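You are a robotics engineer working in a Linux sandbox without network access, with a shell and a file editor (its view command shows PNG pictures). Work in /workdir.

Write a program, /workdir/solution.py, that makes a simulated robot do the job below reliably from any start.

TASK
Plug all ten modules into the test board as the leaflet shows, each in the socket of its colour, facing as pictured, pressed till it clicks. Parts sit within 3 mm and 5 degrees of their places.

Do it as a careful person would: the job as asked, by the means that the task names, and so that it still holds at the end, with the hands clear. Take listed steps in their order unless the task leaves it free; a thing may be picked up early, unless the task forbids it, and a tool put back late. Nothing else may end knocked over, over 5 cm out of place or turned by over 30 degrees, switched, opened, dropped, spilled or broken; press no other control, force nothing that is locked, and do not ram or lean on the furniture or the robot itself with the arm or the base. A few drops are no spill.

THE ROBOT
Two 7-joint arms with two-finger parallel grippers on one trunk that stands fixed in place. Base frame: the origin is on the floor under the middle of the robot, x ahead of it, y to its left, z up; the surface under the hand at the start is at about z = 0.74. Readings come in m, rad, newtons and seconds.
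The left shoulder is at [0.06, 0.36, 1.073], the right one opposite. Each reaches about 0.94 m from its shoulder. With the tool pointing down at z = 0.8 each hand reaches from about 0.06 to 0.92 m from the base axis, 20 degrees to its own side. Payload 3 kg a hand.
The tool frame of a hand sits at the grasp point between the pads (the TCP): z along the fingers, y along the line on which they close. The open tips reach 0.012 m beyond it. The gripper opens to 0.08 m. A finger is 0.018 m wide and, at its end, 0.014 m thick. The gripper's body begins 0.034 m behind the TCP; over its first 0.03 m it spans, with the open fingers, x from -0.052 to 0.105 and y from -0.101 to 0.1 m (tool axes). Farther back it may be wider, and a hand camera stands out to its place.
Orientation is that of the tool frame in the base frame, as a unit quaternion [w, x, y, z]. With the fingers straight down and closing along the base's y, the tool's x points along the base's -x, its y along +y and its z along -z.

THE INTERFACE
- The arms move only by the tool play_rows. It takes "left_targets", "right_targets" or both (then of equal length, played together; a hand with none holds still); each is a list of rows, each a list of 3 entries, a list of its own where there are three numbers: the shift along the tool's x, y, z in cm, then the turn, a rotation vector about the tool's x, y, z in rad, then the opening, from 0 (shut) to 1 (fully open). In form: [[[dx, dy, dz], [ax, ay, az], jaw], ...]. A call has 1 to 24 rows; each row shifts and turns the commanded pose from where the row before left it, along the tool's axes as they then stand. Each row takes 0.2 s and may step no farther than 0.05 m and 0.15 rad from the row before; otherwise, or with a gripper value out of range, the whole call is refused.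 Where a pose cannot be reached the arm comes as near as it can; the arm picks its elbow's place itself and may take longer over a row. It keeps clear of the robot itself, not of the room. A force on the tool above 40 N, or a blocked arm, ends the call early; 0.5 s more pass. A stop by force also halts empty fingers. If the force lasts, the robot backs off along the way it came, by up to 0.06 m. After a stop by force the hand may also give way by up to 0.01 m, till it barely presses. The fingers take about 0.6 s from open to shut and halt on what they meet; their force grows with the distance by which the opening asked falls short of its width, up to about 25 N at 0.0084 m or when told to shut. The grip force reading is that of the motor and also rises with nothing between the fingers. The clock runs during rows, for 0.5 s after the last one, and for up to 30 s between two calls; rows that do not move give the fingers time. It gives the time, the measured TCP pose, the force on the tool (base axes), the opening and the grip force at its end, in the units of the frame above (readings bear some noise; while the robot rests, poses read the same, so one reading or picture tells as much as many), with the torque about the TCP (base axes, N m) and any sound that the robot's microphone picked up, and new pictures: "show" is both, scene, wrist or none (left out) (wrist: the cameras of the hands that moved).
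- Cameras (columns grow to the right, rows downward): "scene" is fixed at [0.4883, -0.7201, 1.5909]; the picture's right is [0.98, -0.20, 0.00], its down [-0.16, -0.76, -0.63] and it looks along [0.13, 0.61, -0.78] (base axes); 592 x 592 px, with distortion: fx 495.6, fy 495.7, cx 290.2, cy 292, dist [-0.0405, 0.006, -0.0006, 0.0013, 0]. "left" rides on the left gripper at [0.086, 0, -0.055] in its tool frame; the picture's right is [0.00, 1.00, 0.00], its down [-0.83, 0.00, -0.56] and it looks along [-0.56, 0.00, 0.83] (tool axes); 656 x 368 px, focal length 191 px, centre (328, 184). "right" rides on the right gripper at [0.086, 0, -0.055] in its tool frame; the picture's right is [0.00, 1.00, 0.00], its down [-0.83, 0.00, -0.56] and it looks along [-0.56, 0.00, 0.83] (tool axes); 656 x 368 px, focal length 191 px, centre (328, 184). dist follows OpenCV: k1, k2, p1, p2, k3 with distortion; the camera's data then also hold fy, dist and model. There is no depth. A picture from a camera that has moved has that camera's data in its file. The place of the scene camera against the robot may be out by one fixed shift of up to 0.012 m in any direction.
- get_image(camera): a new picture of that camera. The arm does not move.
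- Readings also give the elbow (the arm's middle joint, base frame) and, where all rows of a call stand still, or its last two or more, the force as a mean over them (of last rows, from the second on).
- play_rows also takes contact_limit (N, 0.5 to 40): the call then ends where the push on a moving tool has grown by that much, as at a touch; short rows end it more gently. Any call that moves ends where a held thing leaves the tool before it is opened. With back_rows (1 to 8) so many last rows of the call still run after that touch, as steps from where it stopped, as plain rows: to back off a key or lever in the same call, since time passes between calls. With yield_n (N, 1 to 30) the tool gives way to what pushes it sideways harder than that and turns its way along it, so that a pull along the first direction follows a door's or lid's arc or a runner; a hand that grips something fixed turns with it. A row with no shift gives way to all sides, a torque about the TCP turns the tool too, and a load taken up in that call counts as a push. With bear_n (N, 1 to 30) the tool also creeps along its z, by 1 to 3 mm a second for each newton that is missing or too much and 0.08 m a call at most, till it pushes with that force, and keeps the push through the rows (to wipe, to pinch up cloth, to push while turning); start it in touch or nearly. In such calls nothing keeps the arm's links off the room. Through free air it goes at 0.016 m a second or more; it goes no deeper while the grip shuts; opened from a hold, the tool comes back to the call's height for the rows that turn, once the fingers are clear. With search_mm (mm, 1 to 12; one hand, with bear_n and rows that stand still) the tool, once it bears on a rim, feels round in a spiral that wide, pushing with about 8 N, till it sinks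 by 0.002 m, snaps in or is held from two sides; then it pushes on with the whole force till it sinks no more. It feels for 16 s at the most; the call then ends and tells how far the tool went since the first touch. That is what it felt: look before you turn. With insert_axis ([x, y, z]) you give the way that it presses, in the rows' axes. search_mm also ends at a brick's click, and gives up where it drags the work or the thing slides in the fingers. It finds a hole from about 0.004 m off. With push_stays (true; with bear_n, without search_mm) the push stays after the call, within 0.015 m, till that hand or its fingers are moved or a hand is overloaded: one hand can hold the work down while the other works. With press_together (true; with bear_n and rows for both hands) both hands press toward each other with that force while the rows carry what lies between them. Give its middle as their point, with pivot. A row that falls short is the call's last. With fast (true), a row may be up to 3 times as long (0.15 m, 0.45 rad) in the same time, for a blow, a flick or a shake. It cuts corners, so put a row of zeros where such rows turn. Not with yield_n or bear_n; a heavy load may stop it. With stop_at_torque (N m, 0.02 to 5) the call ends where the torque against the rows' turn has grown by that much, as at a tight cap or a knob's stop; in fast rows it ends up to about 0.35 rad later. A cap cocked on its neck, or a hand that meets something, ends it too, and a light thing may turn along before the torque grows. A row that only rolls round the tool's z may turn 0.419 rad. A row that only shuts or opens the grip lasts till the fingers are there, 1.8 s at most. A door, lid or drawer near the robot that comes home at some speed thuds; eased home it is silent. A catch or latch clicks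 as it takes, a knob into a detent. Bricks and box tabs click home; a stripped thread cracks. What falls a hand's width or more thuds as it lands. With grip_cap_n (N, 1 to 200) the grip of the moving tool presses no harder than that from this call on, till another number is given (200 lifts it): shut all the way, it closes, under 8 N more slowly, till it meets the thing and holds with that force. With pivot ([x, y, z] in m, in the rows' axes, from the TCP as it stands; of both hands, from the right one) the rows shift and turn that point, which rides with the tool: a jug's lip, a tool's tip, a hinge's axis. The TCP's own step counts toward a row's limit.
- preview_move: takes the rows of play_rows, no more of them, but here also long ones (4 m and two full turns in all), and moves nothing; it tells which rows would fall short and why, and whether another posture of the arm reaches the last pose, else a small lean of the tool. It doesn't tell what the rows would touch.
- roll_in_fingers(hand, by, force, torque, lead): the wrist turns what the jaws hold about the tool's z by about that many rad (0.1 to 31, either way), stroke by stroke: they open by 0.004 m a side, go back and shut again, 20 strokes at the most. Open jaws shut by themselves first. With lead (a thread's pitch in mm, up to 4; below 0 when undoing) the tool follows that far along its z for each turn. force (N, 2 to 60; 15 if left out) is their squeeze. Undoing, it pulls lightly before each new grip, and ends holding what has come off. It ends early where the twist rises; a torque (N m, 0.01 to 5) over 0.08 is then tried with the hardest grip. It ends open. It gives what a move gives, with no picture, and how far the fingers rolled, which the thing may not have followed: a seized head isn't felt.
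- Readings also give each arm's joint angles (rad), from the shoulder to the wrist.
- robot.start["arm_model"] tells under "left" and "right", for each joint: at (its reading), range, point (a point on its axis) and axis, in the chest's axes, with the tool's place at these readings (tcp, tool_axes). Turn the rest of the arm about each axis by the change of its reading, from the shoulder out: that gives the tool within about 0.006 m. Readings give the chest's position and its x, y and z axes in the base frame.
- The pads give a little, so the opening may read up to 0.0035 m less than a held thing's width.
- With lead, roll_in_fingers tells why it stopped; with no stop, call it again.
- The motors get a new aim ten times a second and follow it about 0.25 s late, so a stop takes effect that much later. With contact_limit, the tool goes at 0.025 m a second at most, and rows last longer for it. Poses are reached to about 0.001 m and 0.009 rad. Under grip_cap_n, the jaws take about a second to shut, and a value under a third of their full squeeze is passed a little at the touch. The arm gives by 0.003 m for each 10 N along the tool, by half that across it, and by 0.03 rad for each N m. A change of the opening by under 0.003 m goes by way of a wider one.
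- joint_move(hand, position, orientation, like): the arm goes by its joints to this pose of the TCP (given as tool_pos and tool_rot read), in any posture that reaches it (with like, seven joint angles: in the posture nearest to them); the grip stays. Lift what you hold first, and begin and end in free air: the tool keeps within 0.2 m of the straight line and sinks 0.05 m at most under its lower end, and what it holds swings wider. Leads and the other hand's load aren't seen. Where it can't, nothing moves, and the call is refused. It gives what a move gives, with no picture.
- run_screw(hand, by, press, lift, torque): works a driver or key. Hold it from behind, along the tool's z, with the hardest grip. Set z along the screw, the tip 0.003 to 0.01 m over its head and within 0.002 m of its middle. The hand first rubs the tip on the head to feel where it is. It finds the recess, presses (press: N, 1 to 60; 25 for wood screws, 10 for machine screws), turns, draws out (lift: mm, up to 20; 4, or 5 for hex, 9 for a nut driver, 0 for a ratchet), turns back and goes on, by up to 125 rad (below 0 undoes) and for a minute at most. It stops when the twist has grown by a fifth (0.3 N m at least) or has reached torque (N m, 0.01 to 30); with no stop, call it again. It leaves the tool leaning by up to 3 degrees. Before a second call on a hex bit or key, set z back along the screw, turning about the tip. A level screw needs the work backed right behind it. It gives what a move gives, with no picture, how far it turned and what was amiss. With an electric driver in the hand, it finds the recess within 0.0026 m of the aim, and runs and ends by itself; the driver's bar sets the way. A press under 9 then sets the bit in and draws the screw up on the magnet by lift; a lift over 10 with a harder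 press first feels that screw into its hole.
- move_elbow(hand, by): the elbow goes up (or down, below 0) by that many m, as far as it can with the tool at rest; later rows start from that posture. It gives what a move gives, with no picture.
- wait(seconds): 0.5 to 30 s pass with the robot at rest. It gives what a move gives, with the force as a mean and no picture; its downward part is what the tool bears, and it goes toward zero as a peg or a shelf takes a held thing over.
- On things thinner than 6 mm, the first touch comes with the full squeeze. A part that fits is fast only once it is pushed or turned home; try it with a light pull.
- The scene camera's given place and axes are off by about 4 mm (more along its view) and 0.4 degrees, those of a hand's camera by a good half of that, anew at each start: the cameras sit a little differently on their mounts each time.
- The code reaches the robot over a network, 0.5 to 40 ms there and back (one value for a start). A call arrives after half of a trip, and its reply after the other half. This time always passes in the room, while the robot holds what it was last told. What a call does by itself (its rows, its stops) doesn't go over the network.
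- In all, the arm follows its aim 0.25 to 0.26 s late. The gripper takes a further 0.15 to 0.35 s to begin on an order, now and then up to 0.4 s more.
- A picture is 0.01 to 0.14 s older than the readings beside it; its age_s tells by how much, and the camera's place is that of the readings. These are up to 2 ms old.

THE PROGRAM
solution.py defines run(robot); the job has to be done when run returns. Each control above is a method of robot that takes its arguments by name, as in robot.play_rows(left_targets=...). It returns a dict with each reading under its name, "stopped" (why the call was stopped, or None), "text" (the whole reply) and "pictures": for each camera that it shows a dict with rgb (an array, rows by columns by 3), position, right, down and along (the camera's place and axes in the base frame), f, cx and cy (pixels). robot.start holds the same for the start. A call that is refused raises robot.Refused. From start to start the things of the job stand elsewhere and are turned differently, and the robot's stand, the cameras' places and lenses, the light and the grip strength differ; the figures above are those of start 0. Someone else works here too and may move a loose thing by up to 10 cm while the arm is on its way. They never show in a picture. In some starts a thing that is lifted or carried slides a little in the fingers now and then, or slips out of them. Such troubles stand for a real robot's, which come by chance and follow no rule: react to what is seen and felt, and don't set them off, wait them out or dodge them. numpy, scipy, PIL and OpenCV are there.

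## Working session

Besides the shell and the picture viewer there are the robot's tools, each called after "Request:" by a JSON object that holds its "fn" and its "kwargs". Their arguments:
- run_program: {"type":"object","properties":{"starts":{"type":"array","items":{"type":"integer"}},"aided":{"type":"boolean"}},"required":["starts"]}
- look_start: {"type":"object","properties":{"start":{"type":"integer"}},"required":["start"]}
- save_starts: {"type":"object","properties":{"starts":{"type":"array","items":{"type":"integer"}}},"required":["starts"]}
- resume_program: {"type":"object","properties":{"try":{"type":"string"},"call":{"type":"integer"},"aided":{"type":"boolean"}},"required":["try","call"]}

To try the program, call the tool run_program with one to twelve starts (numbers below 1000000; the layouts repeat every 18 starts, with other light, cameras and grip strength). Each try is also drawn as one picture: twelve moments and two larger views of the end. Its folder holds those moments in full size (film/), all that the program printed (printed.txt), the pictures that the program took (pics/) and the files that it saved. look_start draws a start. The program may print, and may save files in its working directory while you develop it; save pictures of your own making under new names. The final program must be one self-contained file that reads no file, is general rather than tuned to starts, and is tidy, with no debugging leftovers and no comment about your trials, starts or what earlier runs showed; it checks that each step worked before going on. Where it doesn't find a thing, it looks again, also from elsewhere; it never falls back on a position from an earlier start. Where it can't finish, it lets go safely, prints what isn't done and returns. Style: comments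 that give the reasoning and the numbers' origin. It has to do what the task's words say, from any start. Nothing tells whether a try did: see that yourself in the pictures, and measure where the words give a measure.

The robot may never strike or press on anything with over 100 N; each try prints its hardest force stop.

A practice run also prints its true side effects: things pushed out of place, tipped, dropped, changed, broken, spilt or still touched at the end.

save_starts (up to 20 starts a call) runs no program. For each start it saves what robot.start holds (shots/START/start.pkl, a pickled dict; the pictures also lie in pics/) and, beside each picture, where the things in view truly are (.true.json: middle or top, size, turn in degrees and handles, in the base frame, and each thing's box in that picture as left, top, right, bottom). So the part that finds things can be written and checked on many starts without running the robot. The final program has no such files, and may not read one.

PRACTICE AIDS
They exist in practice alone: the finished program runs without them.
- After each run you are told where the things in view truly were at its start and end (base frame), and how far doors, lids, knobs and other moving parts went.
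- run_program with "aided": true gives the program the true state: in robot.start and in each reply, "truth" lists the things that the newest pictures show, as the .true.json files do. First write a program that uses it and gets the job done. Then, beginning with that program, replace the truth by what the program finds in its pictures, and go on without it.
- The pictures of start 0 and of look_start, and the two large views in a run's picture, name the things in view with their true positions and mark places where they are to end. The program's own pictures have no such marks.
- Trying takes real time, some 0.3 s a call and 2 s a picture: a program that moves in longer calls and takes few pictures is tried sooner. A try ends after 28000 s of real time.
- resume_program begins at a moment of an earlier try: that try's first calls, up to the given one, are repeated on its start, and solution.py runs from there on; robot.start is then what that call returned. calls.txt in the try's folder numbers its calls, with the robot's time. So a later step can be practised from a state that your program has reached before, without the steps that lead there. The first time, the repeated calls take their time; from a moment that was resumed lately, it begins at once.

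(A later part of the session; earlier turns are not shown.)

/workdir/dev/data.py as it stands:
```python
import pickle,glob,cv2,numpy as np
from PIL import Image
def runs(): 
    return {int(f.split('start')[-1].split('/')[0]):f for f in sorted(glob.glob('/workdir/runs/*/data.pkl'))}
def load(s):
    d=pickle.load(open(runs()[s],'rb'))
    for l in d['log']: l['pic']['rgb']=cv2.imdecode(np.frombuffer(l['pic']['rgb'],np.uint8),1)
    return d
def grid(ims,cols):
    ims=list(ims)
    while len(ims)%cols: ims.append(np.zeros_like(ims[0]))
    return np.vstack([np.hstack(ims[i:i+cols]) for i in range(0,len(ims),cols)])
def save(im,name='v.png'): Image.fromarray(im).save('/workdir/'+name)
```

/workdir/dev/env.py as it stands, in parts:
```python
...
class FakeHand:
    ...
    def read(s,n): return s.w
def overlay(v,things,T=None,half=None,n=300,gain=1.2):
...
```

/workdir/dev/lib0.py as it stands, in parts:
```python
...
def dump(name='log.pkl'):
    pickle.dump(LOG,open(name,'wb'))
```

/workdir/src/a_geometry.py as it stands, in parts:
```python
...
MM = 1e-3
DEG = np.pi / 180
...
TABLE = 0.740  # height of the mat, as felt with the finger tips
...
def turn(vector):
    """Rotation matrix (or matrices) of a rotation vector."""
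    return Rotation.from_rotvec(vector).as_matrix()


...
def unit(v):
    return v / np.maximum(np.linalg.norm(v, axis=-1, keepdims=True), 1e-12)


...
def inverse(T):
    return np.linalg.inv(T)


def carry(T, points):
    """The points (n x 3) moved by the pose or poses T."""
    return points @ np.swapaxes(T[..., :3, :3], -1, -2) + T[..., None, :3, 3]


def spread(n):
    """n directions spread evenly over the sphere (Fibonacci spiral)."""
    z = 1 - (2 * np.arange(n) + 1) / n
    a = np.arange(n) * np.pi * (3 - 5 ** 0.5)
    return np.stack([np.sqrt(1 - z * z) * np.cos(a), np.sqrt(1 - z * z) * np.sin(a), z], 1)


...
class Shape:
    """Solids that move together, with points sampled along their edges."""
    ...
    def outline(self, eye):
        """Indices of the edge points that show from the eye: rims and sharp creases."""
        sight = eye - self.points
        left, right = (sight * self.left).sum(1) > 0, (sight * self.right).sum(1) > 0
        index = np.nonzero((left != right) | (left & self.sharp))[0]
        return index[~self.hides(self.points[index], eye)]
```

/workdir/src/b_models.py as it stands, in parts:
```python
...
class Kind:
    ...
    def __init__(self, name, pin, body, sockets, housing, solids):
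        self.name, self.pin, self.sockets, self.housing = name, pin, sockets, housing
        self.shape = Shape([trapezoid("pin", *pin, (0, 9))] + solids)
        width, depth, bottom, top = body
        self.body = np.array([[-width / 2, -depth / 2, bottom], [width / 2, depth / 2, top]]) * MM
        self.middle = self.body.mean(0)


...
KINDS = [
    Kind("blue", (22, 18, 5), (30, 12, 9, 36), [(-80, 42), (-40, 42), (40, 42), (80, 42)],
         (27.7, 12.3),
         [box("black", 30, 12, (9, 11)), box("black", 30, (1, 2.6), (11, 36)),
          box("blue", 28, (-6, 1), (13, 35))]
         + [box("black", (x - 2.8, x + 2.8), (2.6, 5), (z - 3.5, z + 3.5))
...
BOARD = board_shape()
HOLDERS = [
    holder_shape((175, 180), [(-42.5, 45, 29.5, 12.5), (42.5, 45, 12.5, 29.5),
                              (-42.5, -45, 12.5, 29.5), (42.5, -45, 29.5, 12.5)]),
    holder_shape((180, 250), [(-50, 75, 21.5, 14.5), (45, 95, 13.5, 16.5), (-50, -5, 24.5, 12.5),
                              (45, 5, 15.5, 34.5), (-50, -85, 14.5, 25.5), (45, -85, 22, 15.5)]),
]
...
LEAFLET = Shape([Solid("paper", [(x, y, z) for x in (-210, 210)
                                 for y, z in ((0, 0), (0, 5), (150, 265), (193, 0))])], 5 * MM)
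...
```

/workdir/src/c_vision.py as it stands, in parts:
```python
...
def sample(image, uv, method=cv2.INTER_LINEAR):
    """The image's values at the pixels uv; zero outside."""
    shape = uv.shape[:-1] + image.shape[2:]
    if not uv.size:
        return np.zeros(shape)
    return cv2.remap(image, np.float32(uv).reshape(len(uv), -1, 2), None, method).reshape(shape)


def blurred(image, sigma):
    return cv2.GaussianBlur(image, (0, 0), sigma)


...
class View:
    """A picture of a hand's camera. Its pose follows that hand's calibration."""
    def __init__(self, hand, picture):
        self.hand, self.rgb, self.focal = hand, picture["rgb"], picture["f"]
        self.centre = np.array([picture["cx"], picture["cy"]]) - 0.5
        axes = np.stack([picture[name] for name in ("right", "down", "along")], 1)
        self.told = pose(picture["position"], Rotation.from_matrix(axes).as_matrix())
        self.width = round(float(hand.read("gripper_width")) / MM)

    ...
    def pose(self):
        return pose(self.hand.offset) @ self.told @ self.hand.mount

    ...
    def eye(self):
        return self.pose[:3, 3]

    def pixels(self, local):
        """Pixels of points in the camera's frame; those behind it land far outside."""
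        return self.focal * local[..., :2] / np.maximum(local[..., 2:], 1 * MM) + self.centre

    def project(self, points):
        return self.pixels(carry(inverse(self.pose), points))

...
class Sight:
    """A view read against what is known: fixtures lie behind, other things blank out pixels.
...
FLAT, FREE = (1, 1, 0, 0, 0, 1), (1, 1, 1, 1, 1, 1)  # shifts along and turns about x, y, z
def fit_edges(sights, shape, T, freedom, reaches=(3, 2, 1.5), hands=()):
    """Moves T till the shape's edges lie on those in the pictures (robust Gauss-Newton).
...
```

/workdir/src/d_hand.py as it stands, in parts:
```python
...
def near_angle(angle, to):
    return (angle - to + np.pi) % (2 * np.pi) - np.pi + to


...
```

```bash
cd /workdir; cat >> src/c_vision.py <<'E'


# -------------------------------------------------------- finding the modules

SIDES = spread(400)  # a module's looks are tabled for these directions, 10 degrees apart
CUBE = Rotation.create_group("O").as_matrix()  # a boxy thing is easily mistaken by these turns
DICE = np.random.default_rng(0)


def appearance(kind, eye, count):
    """What an eye sees of a module: surface points with their paints and the area that they
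    stand for (mm2), then edge points with their tangents and the length that they stand for."""
    shape = kind.shape
    along = unit(kind.middle - eye)
    right = unit(np.cross(along, np.eye(3)[abs(along).argmin()]))
    axes = np.array([right, np.cross(along, right)])
    flat = (shape.corners - eye) @ axes.T / ((shape.corners - eye) @ along)[:, None]
    even = np.outer(np.arange(3 * count), (0.75488, 0.56984)) % 1  # fills a square evenly
    rays = along + (flat.min(0) + even * np.ptp(flat, axis=0)) @ axes
    entries = shape.entries(eye[None], rays)
    hits = np.nonzero(np.isfinite(entries.min(1)))[0]
    area = len(hits) / len(rays) * np.prod(np.ptp(flat, axis=0) * np.linalg.norm(kind.middle - eye) / MM)
    hits, rim = np.resize(hits, count), shape.outline(eye)
    edges = rim[np.linspace(0, len(rim) - 1, count).astype(int)]
    paints = np.array([kind.paints.index(solid.paint) for solid in shape.solids])
    return [np.float32(a) for a in (eye + rays[hits] * entries[hits].min(1)[:, None],
                                    paints[entries[hits].argmin(1)], area,
                                    shape.points[edges], shape.tangents[edges], len(rim))]


@functools.lru_cache(None)
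def appearances(kind):
    rows = [appearance(kind, kind.middle + 0.145 * side, 100) for side in SIDES]
    return [np.array(column) for column in zip(*rows)]


class Matcher:
    """Scores poses of one kind of module against some sights.

    A pose earns the log odds of the paints over the area that it covers, and a bonus for each
    stretch of its edges that lies on an edge in the picture.
    """

    def __init__(self, kind, sights):
        self.kind, self.sights = kind, sights
        self.odds = [np.vstack([sight.odds(paint) for paint in kind.paints]) for sight in sights]
        self.soften(0.5)

    def soften(self, pixels):
        self.maps = [(blurred(odds, pixels), blurred(sight.grain, pixels))
                     for odds, sight in zip(self.odds, self.sights)]

    def terms(self, T, exact=False):
        """For each sight and pose: colour score, edge score and the area covered."""
        terms = []
        for sight, (odds, grain) in zip(self.sights, self.maps):
            to_camera = np.float32(inverse(sight.view.pose) @ T)
            eyes = -np.einsum("ni,nij->nj", to_camera[:, :3, 3], to_camera[:, :3, :3])
            if exact:
                looks = map(np.array, zip(*(appearance(self.kind, eye, 1000) for eye in eyes)))
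            else:
                side = ((eyes - self.kind.middle) @ SIDES.T).argmax(1)
                looks = (column[side] for column in appearances(self.kind))
            faces, paints, area, edges, tangents, length = looks
            uv = sight.view.pixels(carry(to_camera, faces))
            uv[..., 1] = np.clip(uv[..., 1], 0, len(grain) - 1) + paints * len(grain)
            local = carry(to_camera, edges)
            tangents = tangents @ np.swapaxes(to_camera[:, :3, :3], 1, 2)
            du, dv = (tangents[..., k] * local[..., 2] - local[..., k] * tangents[..., 2] for k in (0, 1))
            seen = sample(grain, sight.view.pixels(local))
            fit = (seen[..., 0] * (du * du - dv * dv) + seen[..., 1] * 2 * du * dv) / (du * du + dv * dv + 1e-12)
            terms.append([area * sample(odds, uv).mean(1), 4 * length * fit.mean(1), area])
        return np.array(terms)

    def score(self, T, exact=False):
        return self.terms(T, exact)[:, :2].sum(1).mean(0)

    def about(self, shift, rotation):
        """A move of the module that turns it about its middle."""
        return pose(self.kind.middle + shift - rotation @ self.kind.middle, rotation)

    def climb(self, T, steps):
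        """Improves each pose by trying random moves and taking the mean of the best ones."""
        for step in steps:
            moves = DICE.normal(size=(len(T), 10, 6)) * step * np.repeat([MM, 0.07], 3)
            moves = np.concatenate([moves, -moves], 1)
            tries = T[:, None] @ self.about(moves[..., :3], turn(moves[..., 3:].reshape(-1, 3)).reshape(-1, 20, 3, 3))
            best = np.argsort(self.score(tries.reshape(-1, 4, 4)).reshape(-1, 20), axis=1)[:, -4:]
            move = np.take_along_axis(moves, best[..., None], 1).mean(1)
            T = T @ self.about(move[:, :3], turn(move[:, 3:]))
        return T

    def best(self, T, count):
        """The best of these poses, leaving out those that are much like a better one."""
        T, kept = T[np.argsort(-self.score(T))], []
        while len(T) and len(kept) < count:
            kept.append(T[0])
            T = T[apart(self.kind, T, T[0]) > 4 * MM]
        return np.array(kept)

    def centre(self, near):
        """The point close to near that is most amid the module's colours in all the sights."""
        steps = np.arange(-24, 25, 3) * MM
        points = np.stack(np.meshgrid(steps + near[0], steps + near[1], steps + TABLE + 27 * MM), -1).reshape(-1, 3)
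        votes = 0
        for sight in self.sights:
            size = 7 * MM * sight.view.focal / np.linalg.norm(sight.view.eye - near)
            votes += sample(blurred(sight.odds(*self.kind.paints), size), sight.view.project(points))
        return points[votes.argmax()]

    def search(self, near):
        """The module's likeliest poses near a place, best first, whichever way it lies."""
        turns = np.concatenate([turn(np.outer(np.arange(8) * np.pi / 16, Z))[:, None] @ CUBE,
                                Rotation.random(600, DICE).as_matrix().reshape(-1, 24, 3, 3)]).reshape(-1, 3, 3)
        self.soften(2.0)
        T = self.best(pose(self.centre(near) - turns @ self.kind.middle, turns), 40)
        T = self.best(self.climb(T, (3, 3, 2.5, 2, 1.5, 1.5)), 2)
        self.soften(1.2)
        T = self.climb((T[:, None] @ self.about(0, CUBE)).reshape(-1, 4, 4), (2.5, 2, 2, 1.5, 1.5, 1, 1))
        self.soften(0.5)
        return self.best(self.climb(self.best(T, 10), (1, 1, 0.7, 0.7, 0.5, 0.5)), 5)


def apart(kind, A, B):
    """How far the corners of a module's body lie apart between two poses, at the most."""
    corners = np.array(list(itertools.product(*kind.body.T)))
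    return np.linalg.norm(carry(A, corners) - carry(B, corners), axis=-1).max(-1)
E
python3 - <<'E'
s=open('/workdir/src/b_models.py').read()
s=s.replace("        width, depth, bottom, top = body\n","        self.paints = sorted({solid.paint for solid in self.shape.solids})\n        width, depth, bottom, top = body\n")
open('/workdir/src/b_models.py','w').write(s)
s=open('/workdir/src/c_vision.py').read()
s=s.replace('self.centre = np.array([picture["cx"], picture["cy"]]) - 0.5','self.centre = np.float32([picture["cx"], picture["cy"]]) - 0.5')
open('/workdir/src/c_vision.py','w').write(s)
E
cat >> dev/env.py <<'E'
K={k.name:k for k in KINDS}
def scene(s):
    d=load(s); F=pickle.load(open(f'/workdir/dev/cache/fix{s}.pkl','rb')); H={k:FakeHand(k) for k in('left','right')}
    for k,h in H.items(): vars(h).update(F['hands'][k])
    for l in d['log']: l['v']=View(H[l['side']],l['pic'])
    d['fix']=[(BOARD,F['board'])]+list(zip(HOLDERS,F['holders'])); d['leaf']=[(LEAFLET,F['leaf'])]; d['F']=F; d['H']=H
    d['mods']=[]
    for t in d['things']:
        if max(t['size'])>0.05: continue
        ks=[l for l in d['log'] if l['tag']==(t['name'],tuple(t['centre']))]
        ks=[l for l in ks if any(a['centre']==t['centre'] for a in l['truth'])]
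        if len(ks)>=2: d['mods'].append((t,K[t['name'].split()[0]],[l['v'] for l in ks]))
    return d
def terr(t,kind,T):
    c=carry(T,np.array([[0,0,t['size'][2]/2]]))[0]-t['centre']; tilt=np.degrees(np.arccos(np.clip(T[2,2],-1,1)))
    return c*1e3,np.degrees(near_angle(np.arctan2(T[1,0],T[0,0])-t['yaw']*DEG,0)),tilt-t['tilt']
E
cat > dev/tmod.py <<'E'
from env import *
ims=[]
for s in map(int,sys.argv[1:]):
    d=scene(s); out=[]
    for t,kind,vs in d['mods']:
        t0=time.time(); S=[Sight(v,d['fix'],d['leaf']) for v in vs]; M=Matcher(kind,S); t1=time.time()
        T=M.search(np.array(t['centre'])+DICE.normal(size=3)*0.005); t2=time.time()
        T=np.array([fit_edges(S,kind.shape,x,FREE,(2,1.5)) for x in T]); sc=M.score(T,True); o=np.argsort(-sc); T=T[o]; sc=sc[o]; tm=M.terms(T[:1],True)[...,0]
        c,y,tl=terr(t,kind,T[0]); bad=np.linalg.norm(c)>2.5 or abs(y)>4 or abs(tl)>4
        print('!!' if bad else '  ',s,f'{kind.name:6} tilt {t["tilt"]:3} c {c.round(1)} y {y:.1f} t {tl:.1f} sc',sc[:3].round(),'col',(tm[:,0]/tm[:,2]).round(1),'edge',tm[:,1].round(),'t',np.round([t1-t0,t2-t1,time.time()-t2],1),flush=True)
        out.append((t,kind.name,T,sc))
    pickle.dump(out,open(f'cache/mod{s}.pkl','wb'))
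E
cd dev; python3 tmod.py 110 112
```

```text
   110 blue   tilt  90 c [-0.1  1.1  0.8] y -0.3 t -0.9 sc [3255. 2489. 2427.] col [2.3 2.7 2.7] edge [ 764.  869. 1073.] t [0.2 0.6 0.1]
   110 blue   tilt   0 c [-0.4 -0.  -0.1] y -0.5 t 0.9 sc [2372. 1635. 1504.] col [2.2 1.6 2.5] edge [1019.  939. 1149.] t [0.2 0.3 0.1]
   110 blue   tilt   0 c [-0.4  0.8 -0. ] y -0.8 t 1.7 sc [2254. 1337. 1301.] col [1.7 2.4 1.7] edge [ 895.  960. 1056.] t [0.1 0.3 0.1]
   110 blue   tilt   0 c [ 1.1  0.9 -0. ] y 0.4 t 0.3 sc [2343. 1713. 1375.] col [2.5 2.  1.8] edge [1026.  845.  762.] t [0.2 0.3 0.1]
   110 teal   tilt   0 c [0.5 0.1 0.3] y 0.5 t 0.3 sc [4558. 4050. 3930.] col [2.3 2.6 2.4] edge [ 955. 1103. 1001.] t [0.2 0.6 0.1]
!! 110 beige  tilt   0 c [-0.2  0.4  0.1] y -179.9 t 0.5 sc [1975. 1973. 1964.] col [1.7 1.7 1.7] edge [718. 692. 782.] t [0.2 0.5 0.1]
   110 white  tilt   0 c [ 0.4  1.  -0.1] y -0.1 t 0.7 sc [2002. 1596. 1571.] col [2.8 2.8 2.8] edge [519. 450. 541.] t [0.2 0.5 0.1]
   110 purple tilt   4 c [-0.1  0.5  0.2] y 0.0 t -1.1 sc [2825. 2185. 1873.] col [2.2 2.7 2.8] edge [717. 647. 739.] t [0.2 0.5 0.1]
   110 black  tilt   0 c [0.4 0.3 0. ] y -0.9 t 0.2 sc [1354. 1218. 1158.] col [1.6 2.2 1.8] edge [586. 759. 538.] t [0.2 0.5 0.1]
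   110 yellow tilt  90 c [-0.2  1.7  0.2] y 0.6 t 0.5 sc [1933. 1847. 1385.] col [2.5 2.6 2.6] edge [484. 531. 464.] t [0.2 0.5 0.1]
   112 blue   tilt   0 c [-1.   0.3 -0.8] y 0.1 t 0.8 sc [2763. 2051. 1992.] col [2.7 2.2 2.7] edge [912. 885. 956.] t [0.2 0.3 0.1]
   112 blue   tilt   0 c [ 0.3  0.7 -0.5] y 0.4 t 2.2 sc [2555. 1958. 1884.] col [2.5 2.5 2.8] edge [828. 827. 936.] t [0.2 0.3 0.1]
   112 blue   tilt   0 c [ 0.9 -0.3 -0.6] y -0.8 t 0.5 sc [2337. 1667. 1617.] col [1.8 2.3 2.6] edge [857. 814. 823.] t [0.2 0.3 0.1]
   112 blue   tilt   0 c [ 0.1  0.4 -0.5] y -1.3 t 0.6 sc [2137. 1547. 1531.] col [2.4 2.5 1.8] edge [762. 895. 621.] t [0.2 0.3 0.1]
   112 teal   tilt  27 c [ 0.1  0.3 -0.3] y -0.3 t 0.2 sc [4603. 4097. 3965.] col [2.7 2.5 2.6] edge [ 846. 1020.  953.] t [0.2 0.3 0.1]
   112 beige  tilt   0 c [0.3 0.2 0.1] y 0.4 t 0.5 sc [2860. 2854. 2852.] col [2.6 2.7 2.7] edge [818. 931. 900.] t [0.2 0.3 0.1]
   112 white  tilt   0 c [-0.2  0.7 -0.3] y 0.1 t 0.3 sc [2053. 1713. 1640.] col [2.6 2.7 2.7] edge [523. 515. 469.] t [0.2 0.3 0.1]
   112 purple tilt   0 c [-0.   1.1 -0.1] y 1.1 t 3.8 sc [2779. 2165. 2094.] col [2.7 2.5 2.8] edge [645. 674. 601.] t [0.2 0.3 0.1]
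   112 black  tilt   0 c [-0.8  0.6 -0. ] y 0.2 t 0.6 sc [1576. 1398. 1385.] col [2.8 2.7 2.5] edge [522. 469. 714.] t [0.2 0.3 0.1]
   112 yellow tilt   0 c [-0.7  0.5 -0.4] y -0.5 t 0.3 sc [1543. 1538.  762.] col [2.5 2.6 2.6] edge [446. 476. 438.] t [0.2 0.3 0.1]
```

```bash
cd /workdir/dev; (python3 tmod.py 108 109 110 111 112 113 114 116 117 118 119 > /tmp/a.txt &  python3 tmod.py 120 121 122 123 124 125 126 127 133 142 > /tmp/b.txt; wait); cat /tmp/a.txt /tmp/b.txt > /tmp/all.txt; wc -l /tmp/all.txt; grep '!!' /tmp/all.txt | cut -c1-140; echo; grep -v 'tilt   [0-2] ' /tmp/all.txt | grep -v '!!' | cut -c1-120
```

```text
208 /tmp/all.txt
!! 108 yellow tilt  90 c [-0.6  0.3  0.9] y -172.5 t 0.5 sc [1599. 1568. 1096.] col [2.4 2.5 2.3] edge [405. 478. 442.] t [0.2 0.6 0.1]
!! 109 beige  tilt   0 c [-0.8  0.3 -0.1] y 90.1 t 1.2 sc [2628. 2626. 2621.] col [2.3 2.9 2.2] edge [822. 953. 762.] t [0.2 0.3 0.1]
!! 110 beige  tilt   0 c [-0.2  0.4  0.1] y 179.8 t 0.5 sc [1979. 1973. 1971.] col [1.7 1.7 1.7] edge [720. 687. 782.] t [0.2 0.3 0.1]
!! 111 black  tilt  94 c [ 1.2  0.5 -0.8] y -79.1 t -2.5 sc [1457. 1426. 1424.] col [2.9 1.8 2.6] edge [419. 346. 366.] t [0.2 0.3 0.1]
!! 113 beige  tilt   0 c [-0.1  0.2 -0. ] y -179.7 t 0.3 sc [2709. 2708. 2700.] col [2.6 2.9 2.1] edge [892. 864. 798.] t [0.2 0.3 0.1]
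!! 114 purple tilt   0 c [0.1 1.2 0.1] y -0.5 t 4.1 sc [2913. 2414. 2249.] col [2.8 2.8 2.9] edge [489. 725. 671.] t [0.2 0.3 0.1]
!! 117 black  tilt  94 c [ 0.8 -0.1 -2.9] y -34.7 t 12.3 sc [363. 363. 189.] col [ 1.3  0.  -0.6] edge [ 65. 387. 290.] t [0.2 0.3 0.1]
!! 118 black  tilt  91 c [-0.3 -0.7 -0.6] y -179.7 t -0.8 sc [1355. 1351. 1238.] col [2.5 1.3 2. ] edge [427. 458. 454.] t [0.2 0.3 0.1]
!! 120 beige  tilt   0 c [-0.3 -0.5  0. ] y 90.0 t 1.1 sc [2617. 2615. 2615.] col [2.4 2.4 2.4] edge [811. 787. 862.] t [0.2 0.5 0.1]
!! 122 beige  tilt   0 c [-0.9 -1.   0.2] y -90.0 t 1.1 sc [2760. 2757. 2754.] col [2.6 2.8 2.7] edge [789. 742. 793.] t [0.2 0.3 0.1]
!! 123 yellow tilt   0 c [ 0.4 -0.8 -0.6] y -179.7 t 0.2 sc [1553. 1552.  721.] col [2.6 2.6 2.7] edge [458. 496. 466.] t [0.2 0.3 0.1]
!! 124 yellow tilt   0 c [-0.   0.4 -0.5] y 179.7 t 0.3 sc [1496. 1489.  793.] col [2.6 2.5 2.6] edge [457. 447. 424.] t [0.2 0.3 0.1]
!! 126 yellow tilt  90 c [-1.  -0.7  1.1] y -110.1 t 0.3 sc [1605. 1587. 1535.] col [2.6 2.4 2.3] edge [393. 458. 428.] t [0.2 0.3 0.1]
!! 133 beige  tilt   0 c [-0.3 -0.5 -0.2] y 90.6 t 1.6 sc [2770. 2758. 2749.] col [2.6 2.6 3. ] edge [758. 810. 829.] t [0.2 0.3 0.1]
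!! 133 purple tilt   0 c [-0.2  0.8 -0. ] y 0.3 t 5.0 sc [2679. 2236. 2024.] col [2.3 2.7 2.8] edge [560. 576. 590.] t [0.2 0.3 0.1]
!! 142 yellow tilt   0 c [-0.7  1.  -0.7] y -179.4 t 0.2 sc [1530. 1515.  788.] col [2.6 2.7 2.7] edge [451. 453. 444.] t [0.2 0.3 0.1]

   108 blue   tilt  90 c [-0.4  0.7  0.3] y 0.3 t -1.3 sc [3702. 2840. 2836.] col [2.9 2.9 2.9] edge [968. 980. 866.] t 
   108 beige  tilt  90 c [ 0.2  0.6 -0.4] y -0.1 t 0.1 sc [1999. 1928. 1908.] col [2.4 1.3 2.3] edge [547. 480. 898.] t 
   109 blue   tilt  97 c [-0.2 -0.7 -0.2] y -0.2 t -0.9 sc [3051. 2167. 2072.] col [2.2 2.4 2.5] edge [1008.  965.  832.
   110 blue   tilt  90 c [-0.1  1.1  0.8] y -0.3 t -1.0 sc [3256. 2687. 2481.] col [2.3 2.7 2.7] edge [ 771.  870. 1070.
   110 purple tilt   4 c [-0.   0.5  0.2] y 0.1 t -1.3 sc [2824. 2186. 1859.] col [2.2 2.7 2.8] edge [717. 646. 740.] t 
   110 yellow tilt  90 c [-0.2  1.7  0.2] y 0.7 t 0.5 sc [1932. 1872. 1380.] col [2.5 2.6 2.6] edge [484. 531. 464.] t [
   111 purple tilt  48 c [ 1.1  0.2 -0.6] y -0.5 t 0.4 sc [2557. 2138. 2042.] col [2.6 2.4 2.9] edge [523. 534. 777.] t 
   112 teal   tilt  27 c [ 0.1  0.3 -0.3] y -0.4 t 0.2 sc [4601. 4097. 3997.] col [2.7 2.5 2.6] edge [ 846. 1019.  953.]
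   113 teal   tilt  90 c [-0.2  0.3 -0. ] y 0.7 t -0.2 sc [3960. 3718. 3471.] col [2.2 2.4 2.6] edge [734. 668. 860.] t 
   114 teal   tilt  29 c [ 0.4  0.9 -0.6] y 1.0 t -2.2 sc [4407. 3867. 3750.] col [2.5 2.6 2.5] edge [785. 941. 943.] t 
   116 beige  tilt  38 c [0.4 0.2 0.1] y 0.2 t -0.1 sc [1903. 1890. 1885.] col [2.1 1.6 0.7] edge [822. 886. 868.] t [0.
   118 beige  tilt   6 c [-0.9 -0.3  0.5] y -0.2 t 0.7 sc [2198. 2193. 2192.] col [2.2 2.1 1.6] edge [828. 822. 758.] t 
   119 blue   tilt  90 c [-0.4  1.2  0.7] y 0.5 t -1.5 sc [3091. 2769. 2286.] col [2.8 2.7 1.1] edge [ 893. 1033. 1035.]
   120 purple tilt  34 c [-0.3 -0.4 -0.2] y -0.6 t 0.2 sc [2491. 1999. 1738.] col [2.6 2.7 2.7] edge [643. 625. 336.] t 
   121 black  tilt 105 c [-0.6  0.4 -0.4] y -0.6 t -1.0 sc [1393. 1080. 1031.] col [1.3 2.3 2.5] edge [457. 544. 365.] t
   121 yellow tilt   8 c [-0.5  0.9 -1. ] y -0.1 t -0.1 sc [1504. 1496. 1017.] col [2.6 2.6 2.2] edge [405. 429. 459.] t
   123 blue   tilt  90 c [ 0.7  0.3 -0.4] y 0.3 t -1.6 sc [2842. 2367. 2325.] col [1.9 2.6 2.2] edge [604. 915. 952.] t 
   123 teal   tilt  16 c [ 0.3 -0.7  0.1] y 0.2 t -0.1 sc [4745. 4112. 4111.] col [2.7 2.6 2.6] edge [ 975. 1031.  984.]
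   124 purple tilt 180 c [0.9 0.5 0.4] y 0.2 t -0.8 sc [2702. 2449. 2356.] col [2.  2.4 2.3] edge [827. 909. 786.] t [0.
   126 blue   tilt  90 c [-0.5 -0.4  0.8] y 0.5 t -0.5 sc [3597. 3018. 2810.] col [2.8 2.8 2.9] edge [866. 926. 735.] t 
   126 beige  tilt  90 c [-0.3 -0.1 -0. ] y 0.2 t -0.3 sc [1967. 1917. 1897.] col [2.6 1.4 2. ] edge [534. 510. 804.] t 
   133 white  tilt 112 c [-0.9 -1.5  0.1] y -0.3 t -1.0 sc [1784. 1589. 1571.] col [1.8 2.2 2.7] edge [340. 541. 425.] t
   142 purple tilt 180 c [0.1 1.2 0.8] y -0.3 t -1.2 sc [2771. 2484. 2327.] col [2.4 2.4 2.2] edge [853. 910. 805.] t [0
```

```bash
cd /workdir/dev; cat > showmod.py <<'E'
from env import *
ims=[]
for a in sys.argv[1:]:
    s,n=a.split(':'); d=scene(int(s)); R=pickle.load(open(f'cache/mod{s}.pkl','rb'))
    for (t,kind,vs),(t2,nm,T,sc) in zip(d['mods'],R):
        if nm==n:
            for v in vs[:3]:
                im=overlay(v,[(kind.shape,T[0])]); ims.append(im)
            for v in vs[:3]:
                sh=Shape(kind.shape.solids); sh.outline=lambda e:np.zeros(0,int); ims.append(overlay(v,[(sh,T[0])]))
save(grid(ims,6))
E
python3 showmod.py 117:black 111:black 118:black 126:yellow 133:purple 123:yellow
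```

```text
(no output)
```

View /workdir/v.png

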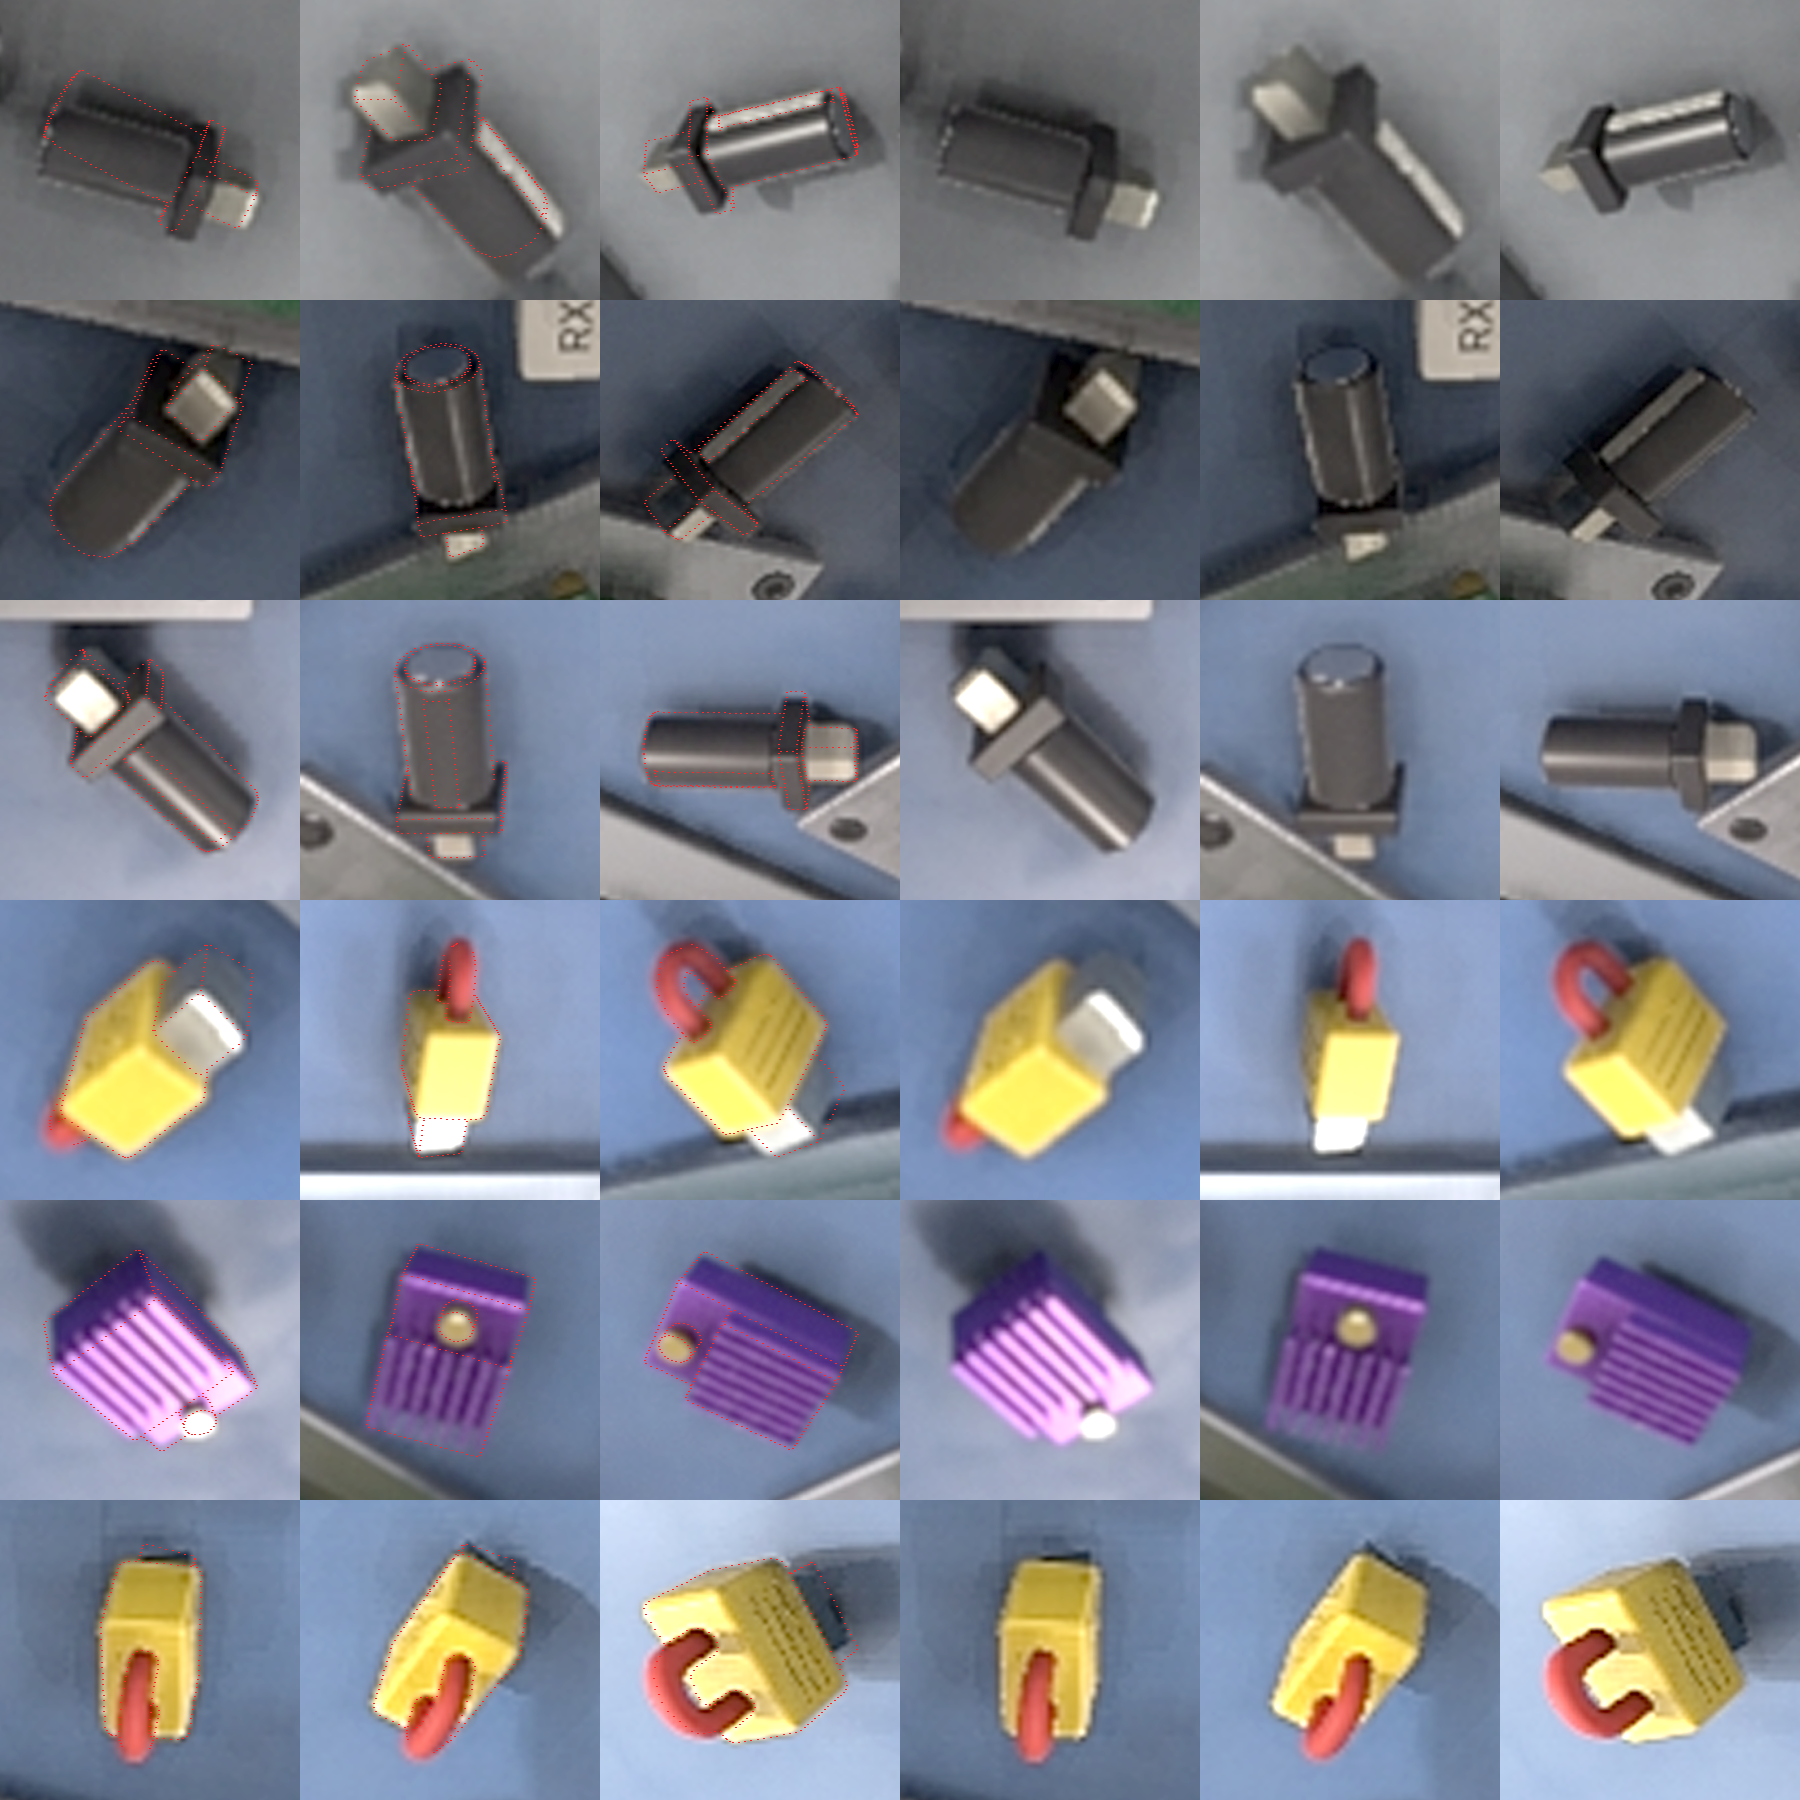

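```bash
cd /workdir/dev; cat > truefit.py <<'E'
# poses with the true facing, for training
from env import *
out={}
for s in runs():
    d=scene(s); R=pickle.load(open(f'cache/mod{s}.pkl','rb')); out[s]=[]
    for (t,kind,vs),(t2,nm,T,sc) in zip(d['mods'],R):
        C=np.array([x@pose(rotation=turn(Z*k*np.pi/2)) for x in T for k in range(4)])
        e=[(lambda c,y,tl:np.linalg.norm(c)+abs(y)/3+abs(tl)/3)(*terr(t,kind,x)) for x in C]; x=C[np.argmin(e)]
        S=[Sight(v,d['fix'],d['leaf']) for v in vs]
        if t['tilt']==0: x=fit_edges(S,kind.shape,pose(t['centre'][:2]+[t['foot_top_z'][0]],turn(Z*t['yaw']*DEG)),(1,1,1,0,0,1))
        else: x=fit_edges(S,kind.shape,x,FREE)
        c,y,tl=terr(t,kind,x); ok=np.linalg.norm(c)<2.5 and abs(y)<5 and abs(tl)<5
        if not ok: print(s,nm,t,c,y,tl)
        out[s].append(x if ok else None)
pickle.dump(out,open('cache/true.pkl','wb'))
E
python3 truefit.py; cat > faces.py <<'E'
from env import *
TR=pickle.load(open('cache/true.pkl','rb')); rows=[[],[],[]]
for s in runs():
    d=scene(s)
    for (t,kind,vs),T in zip(d['mods'],TR[s]):
        if T is None: continue
        a,b=np.meshgrid(np.linspace(-13,13,104),np.linspace(13,-13,104))
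        F={'yellow':[(0,-Y,np.stack([a,a*0-6,b+13],-1)),(1,Y,np.stack([-a,a*0+6,b+13],-1))],'beige':[(2,Z,np.stack([a*.7,b*.7,a*0+22.1],-1))]}.get(kind.name,[])
        for k,n,P in F:
            for v in vs:
                e=unit((inverse(T)@v.pose)[:3,3]-kind.middle)
                if e@n>0.5:
                    im=sample(v.rgb,v.project(carry(T,P*MM)),cv2.INTER_CUBIC).astype(float); m=np.median(im[20:60,25:80]); im=np.clip(im*(170/m if k==2 else 120/m),0,255).astype(np.uint8)
                    cv2.putText(im,str(s),(0,10),0,0.35,(255,0,0)); rows[k].append(im)
save(np.vstack([grid(r[:54],18) for r in rows]))
E
python3 faces.py
```

```text
108 yellow {'name': 'yellow power plug', 'centre': [0.821, -0.163, 0.75], 'size': [0.021, 0.012, 0.036], 'yaw': 175.0, 'tilt': 90, 'foot_top_z': [0.74, 0.761]} [-0.64658078  0.33384059  0.87597651] -32.567385045035586 0.12626836409526732
111 black {'name': 'black filter module', 'centre': [0.759, -0.081, 0.748], 'size': [0.016, 0.014, 0.036], 'yaw': -22.0, 'tilt': 94, 'foot_top_z': [0.738, 0.757]} [ 0.90872048  0.21932295 -0.2011238 ] -32.49068678868192 -0.9629450659831917
117 black {'name': 'black filter module', 'centre': [0.724, -0.23, 0.754], 'size': [0.016, 0.014, 0.036], 'yaw': 74.0, 'tilt': 94, 'foot_top_z': [0.744, 0.763]} [-0.23954526  0.22894526 -0.25967286] -27.481817273883777 1.0458186942070284
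126 yellow {'name': 'yellow power plug', 'centre': [0.821, -0.163, 0.75], 'size': [0.021, 0.012, 0.036], 'yaw': 175.0, 'tilt': 90, 'foot_top_z': [0.74, 0.761]} [-0.97133263 -0.6592734   1.10518883] 77.69835063541116 0.28894787577472414
```

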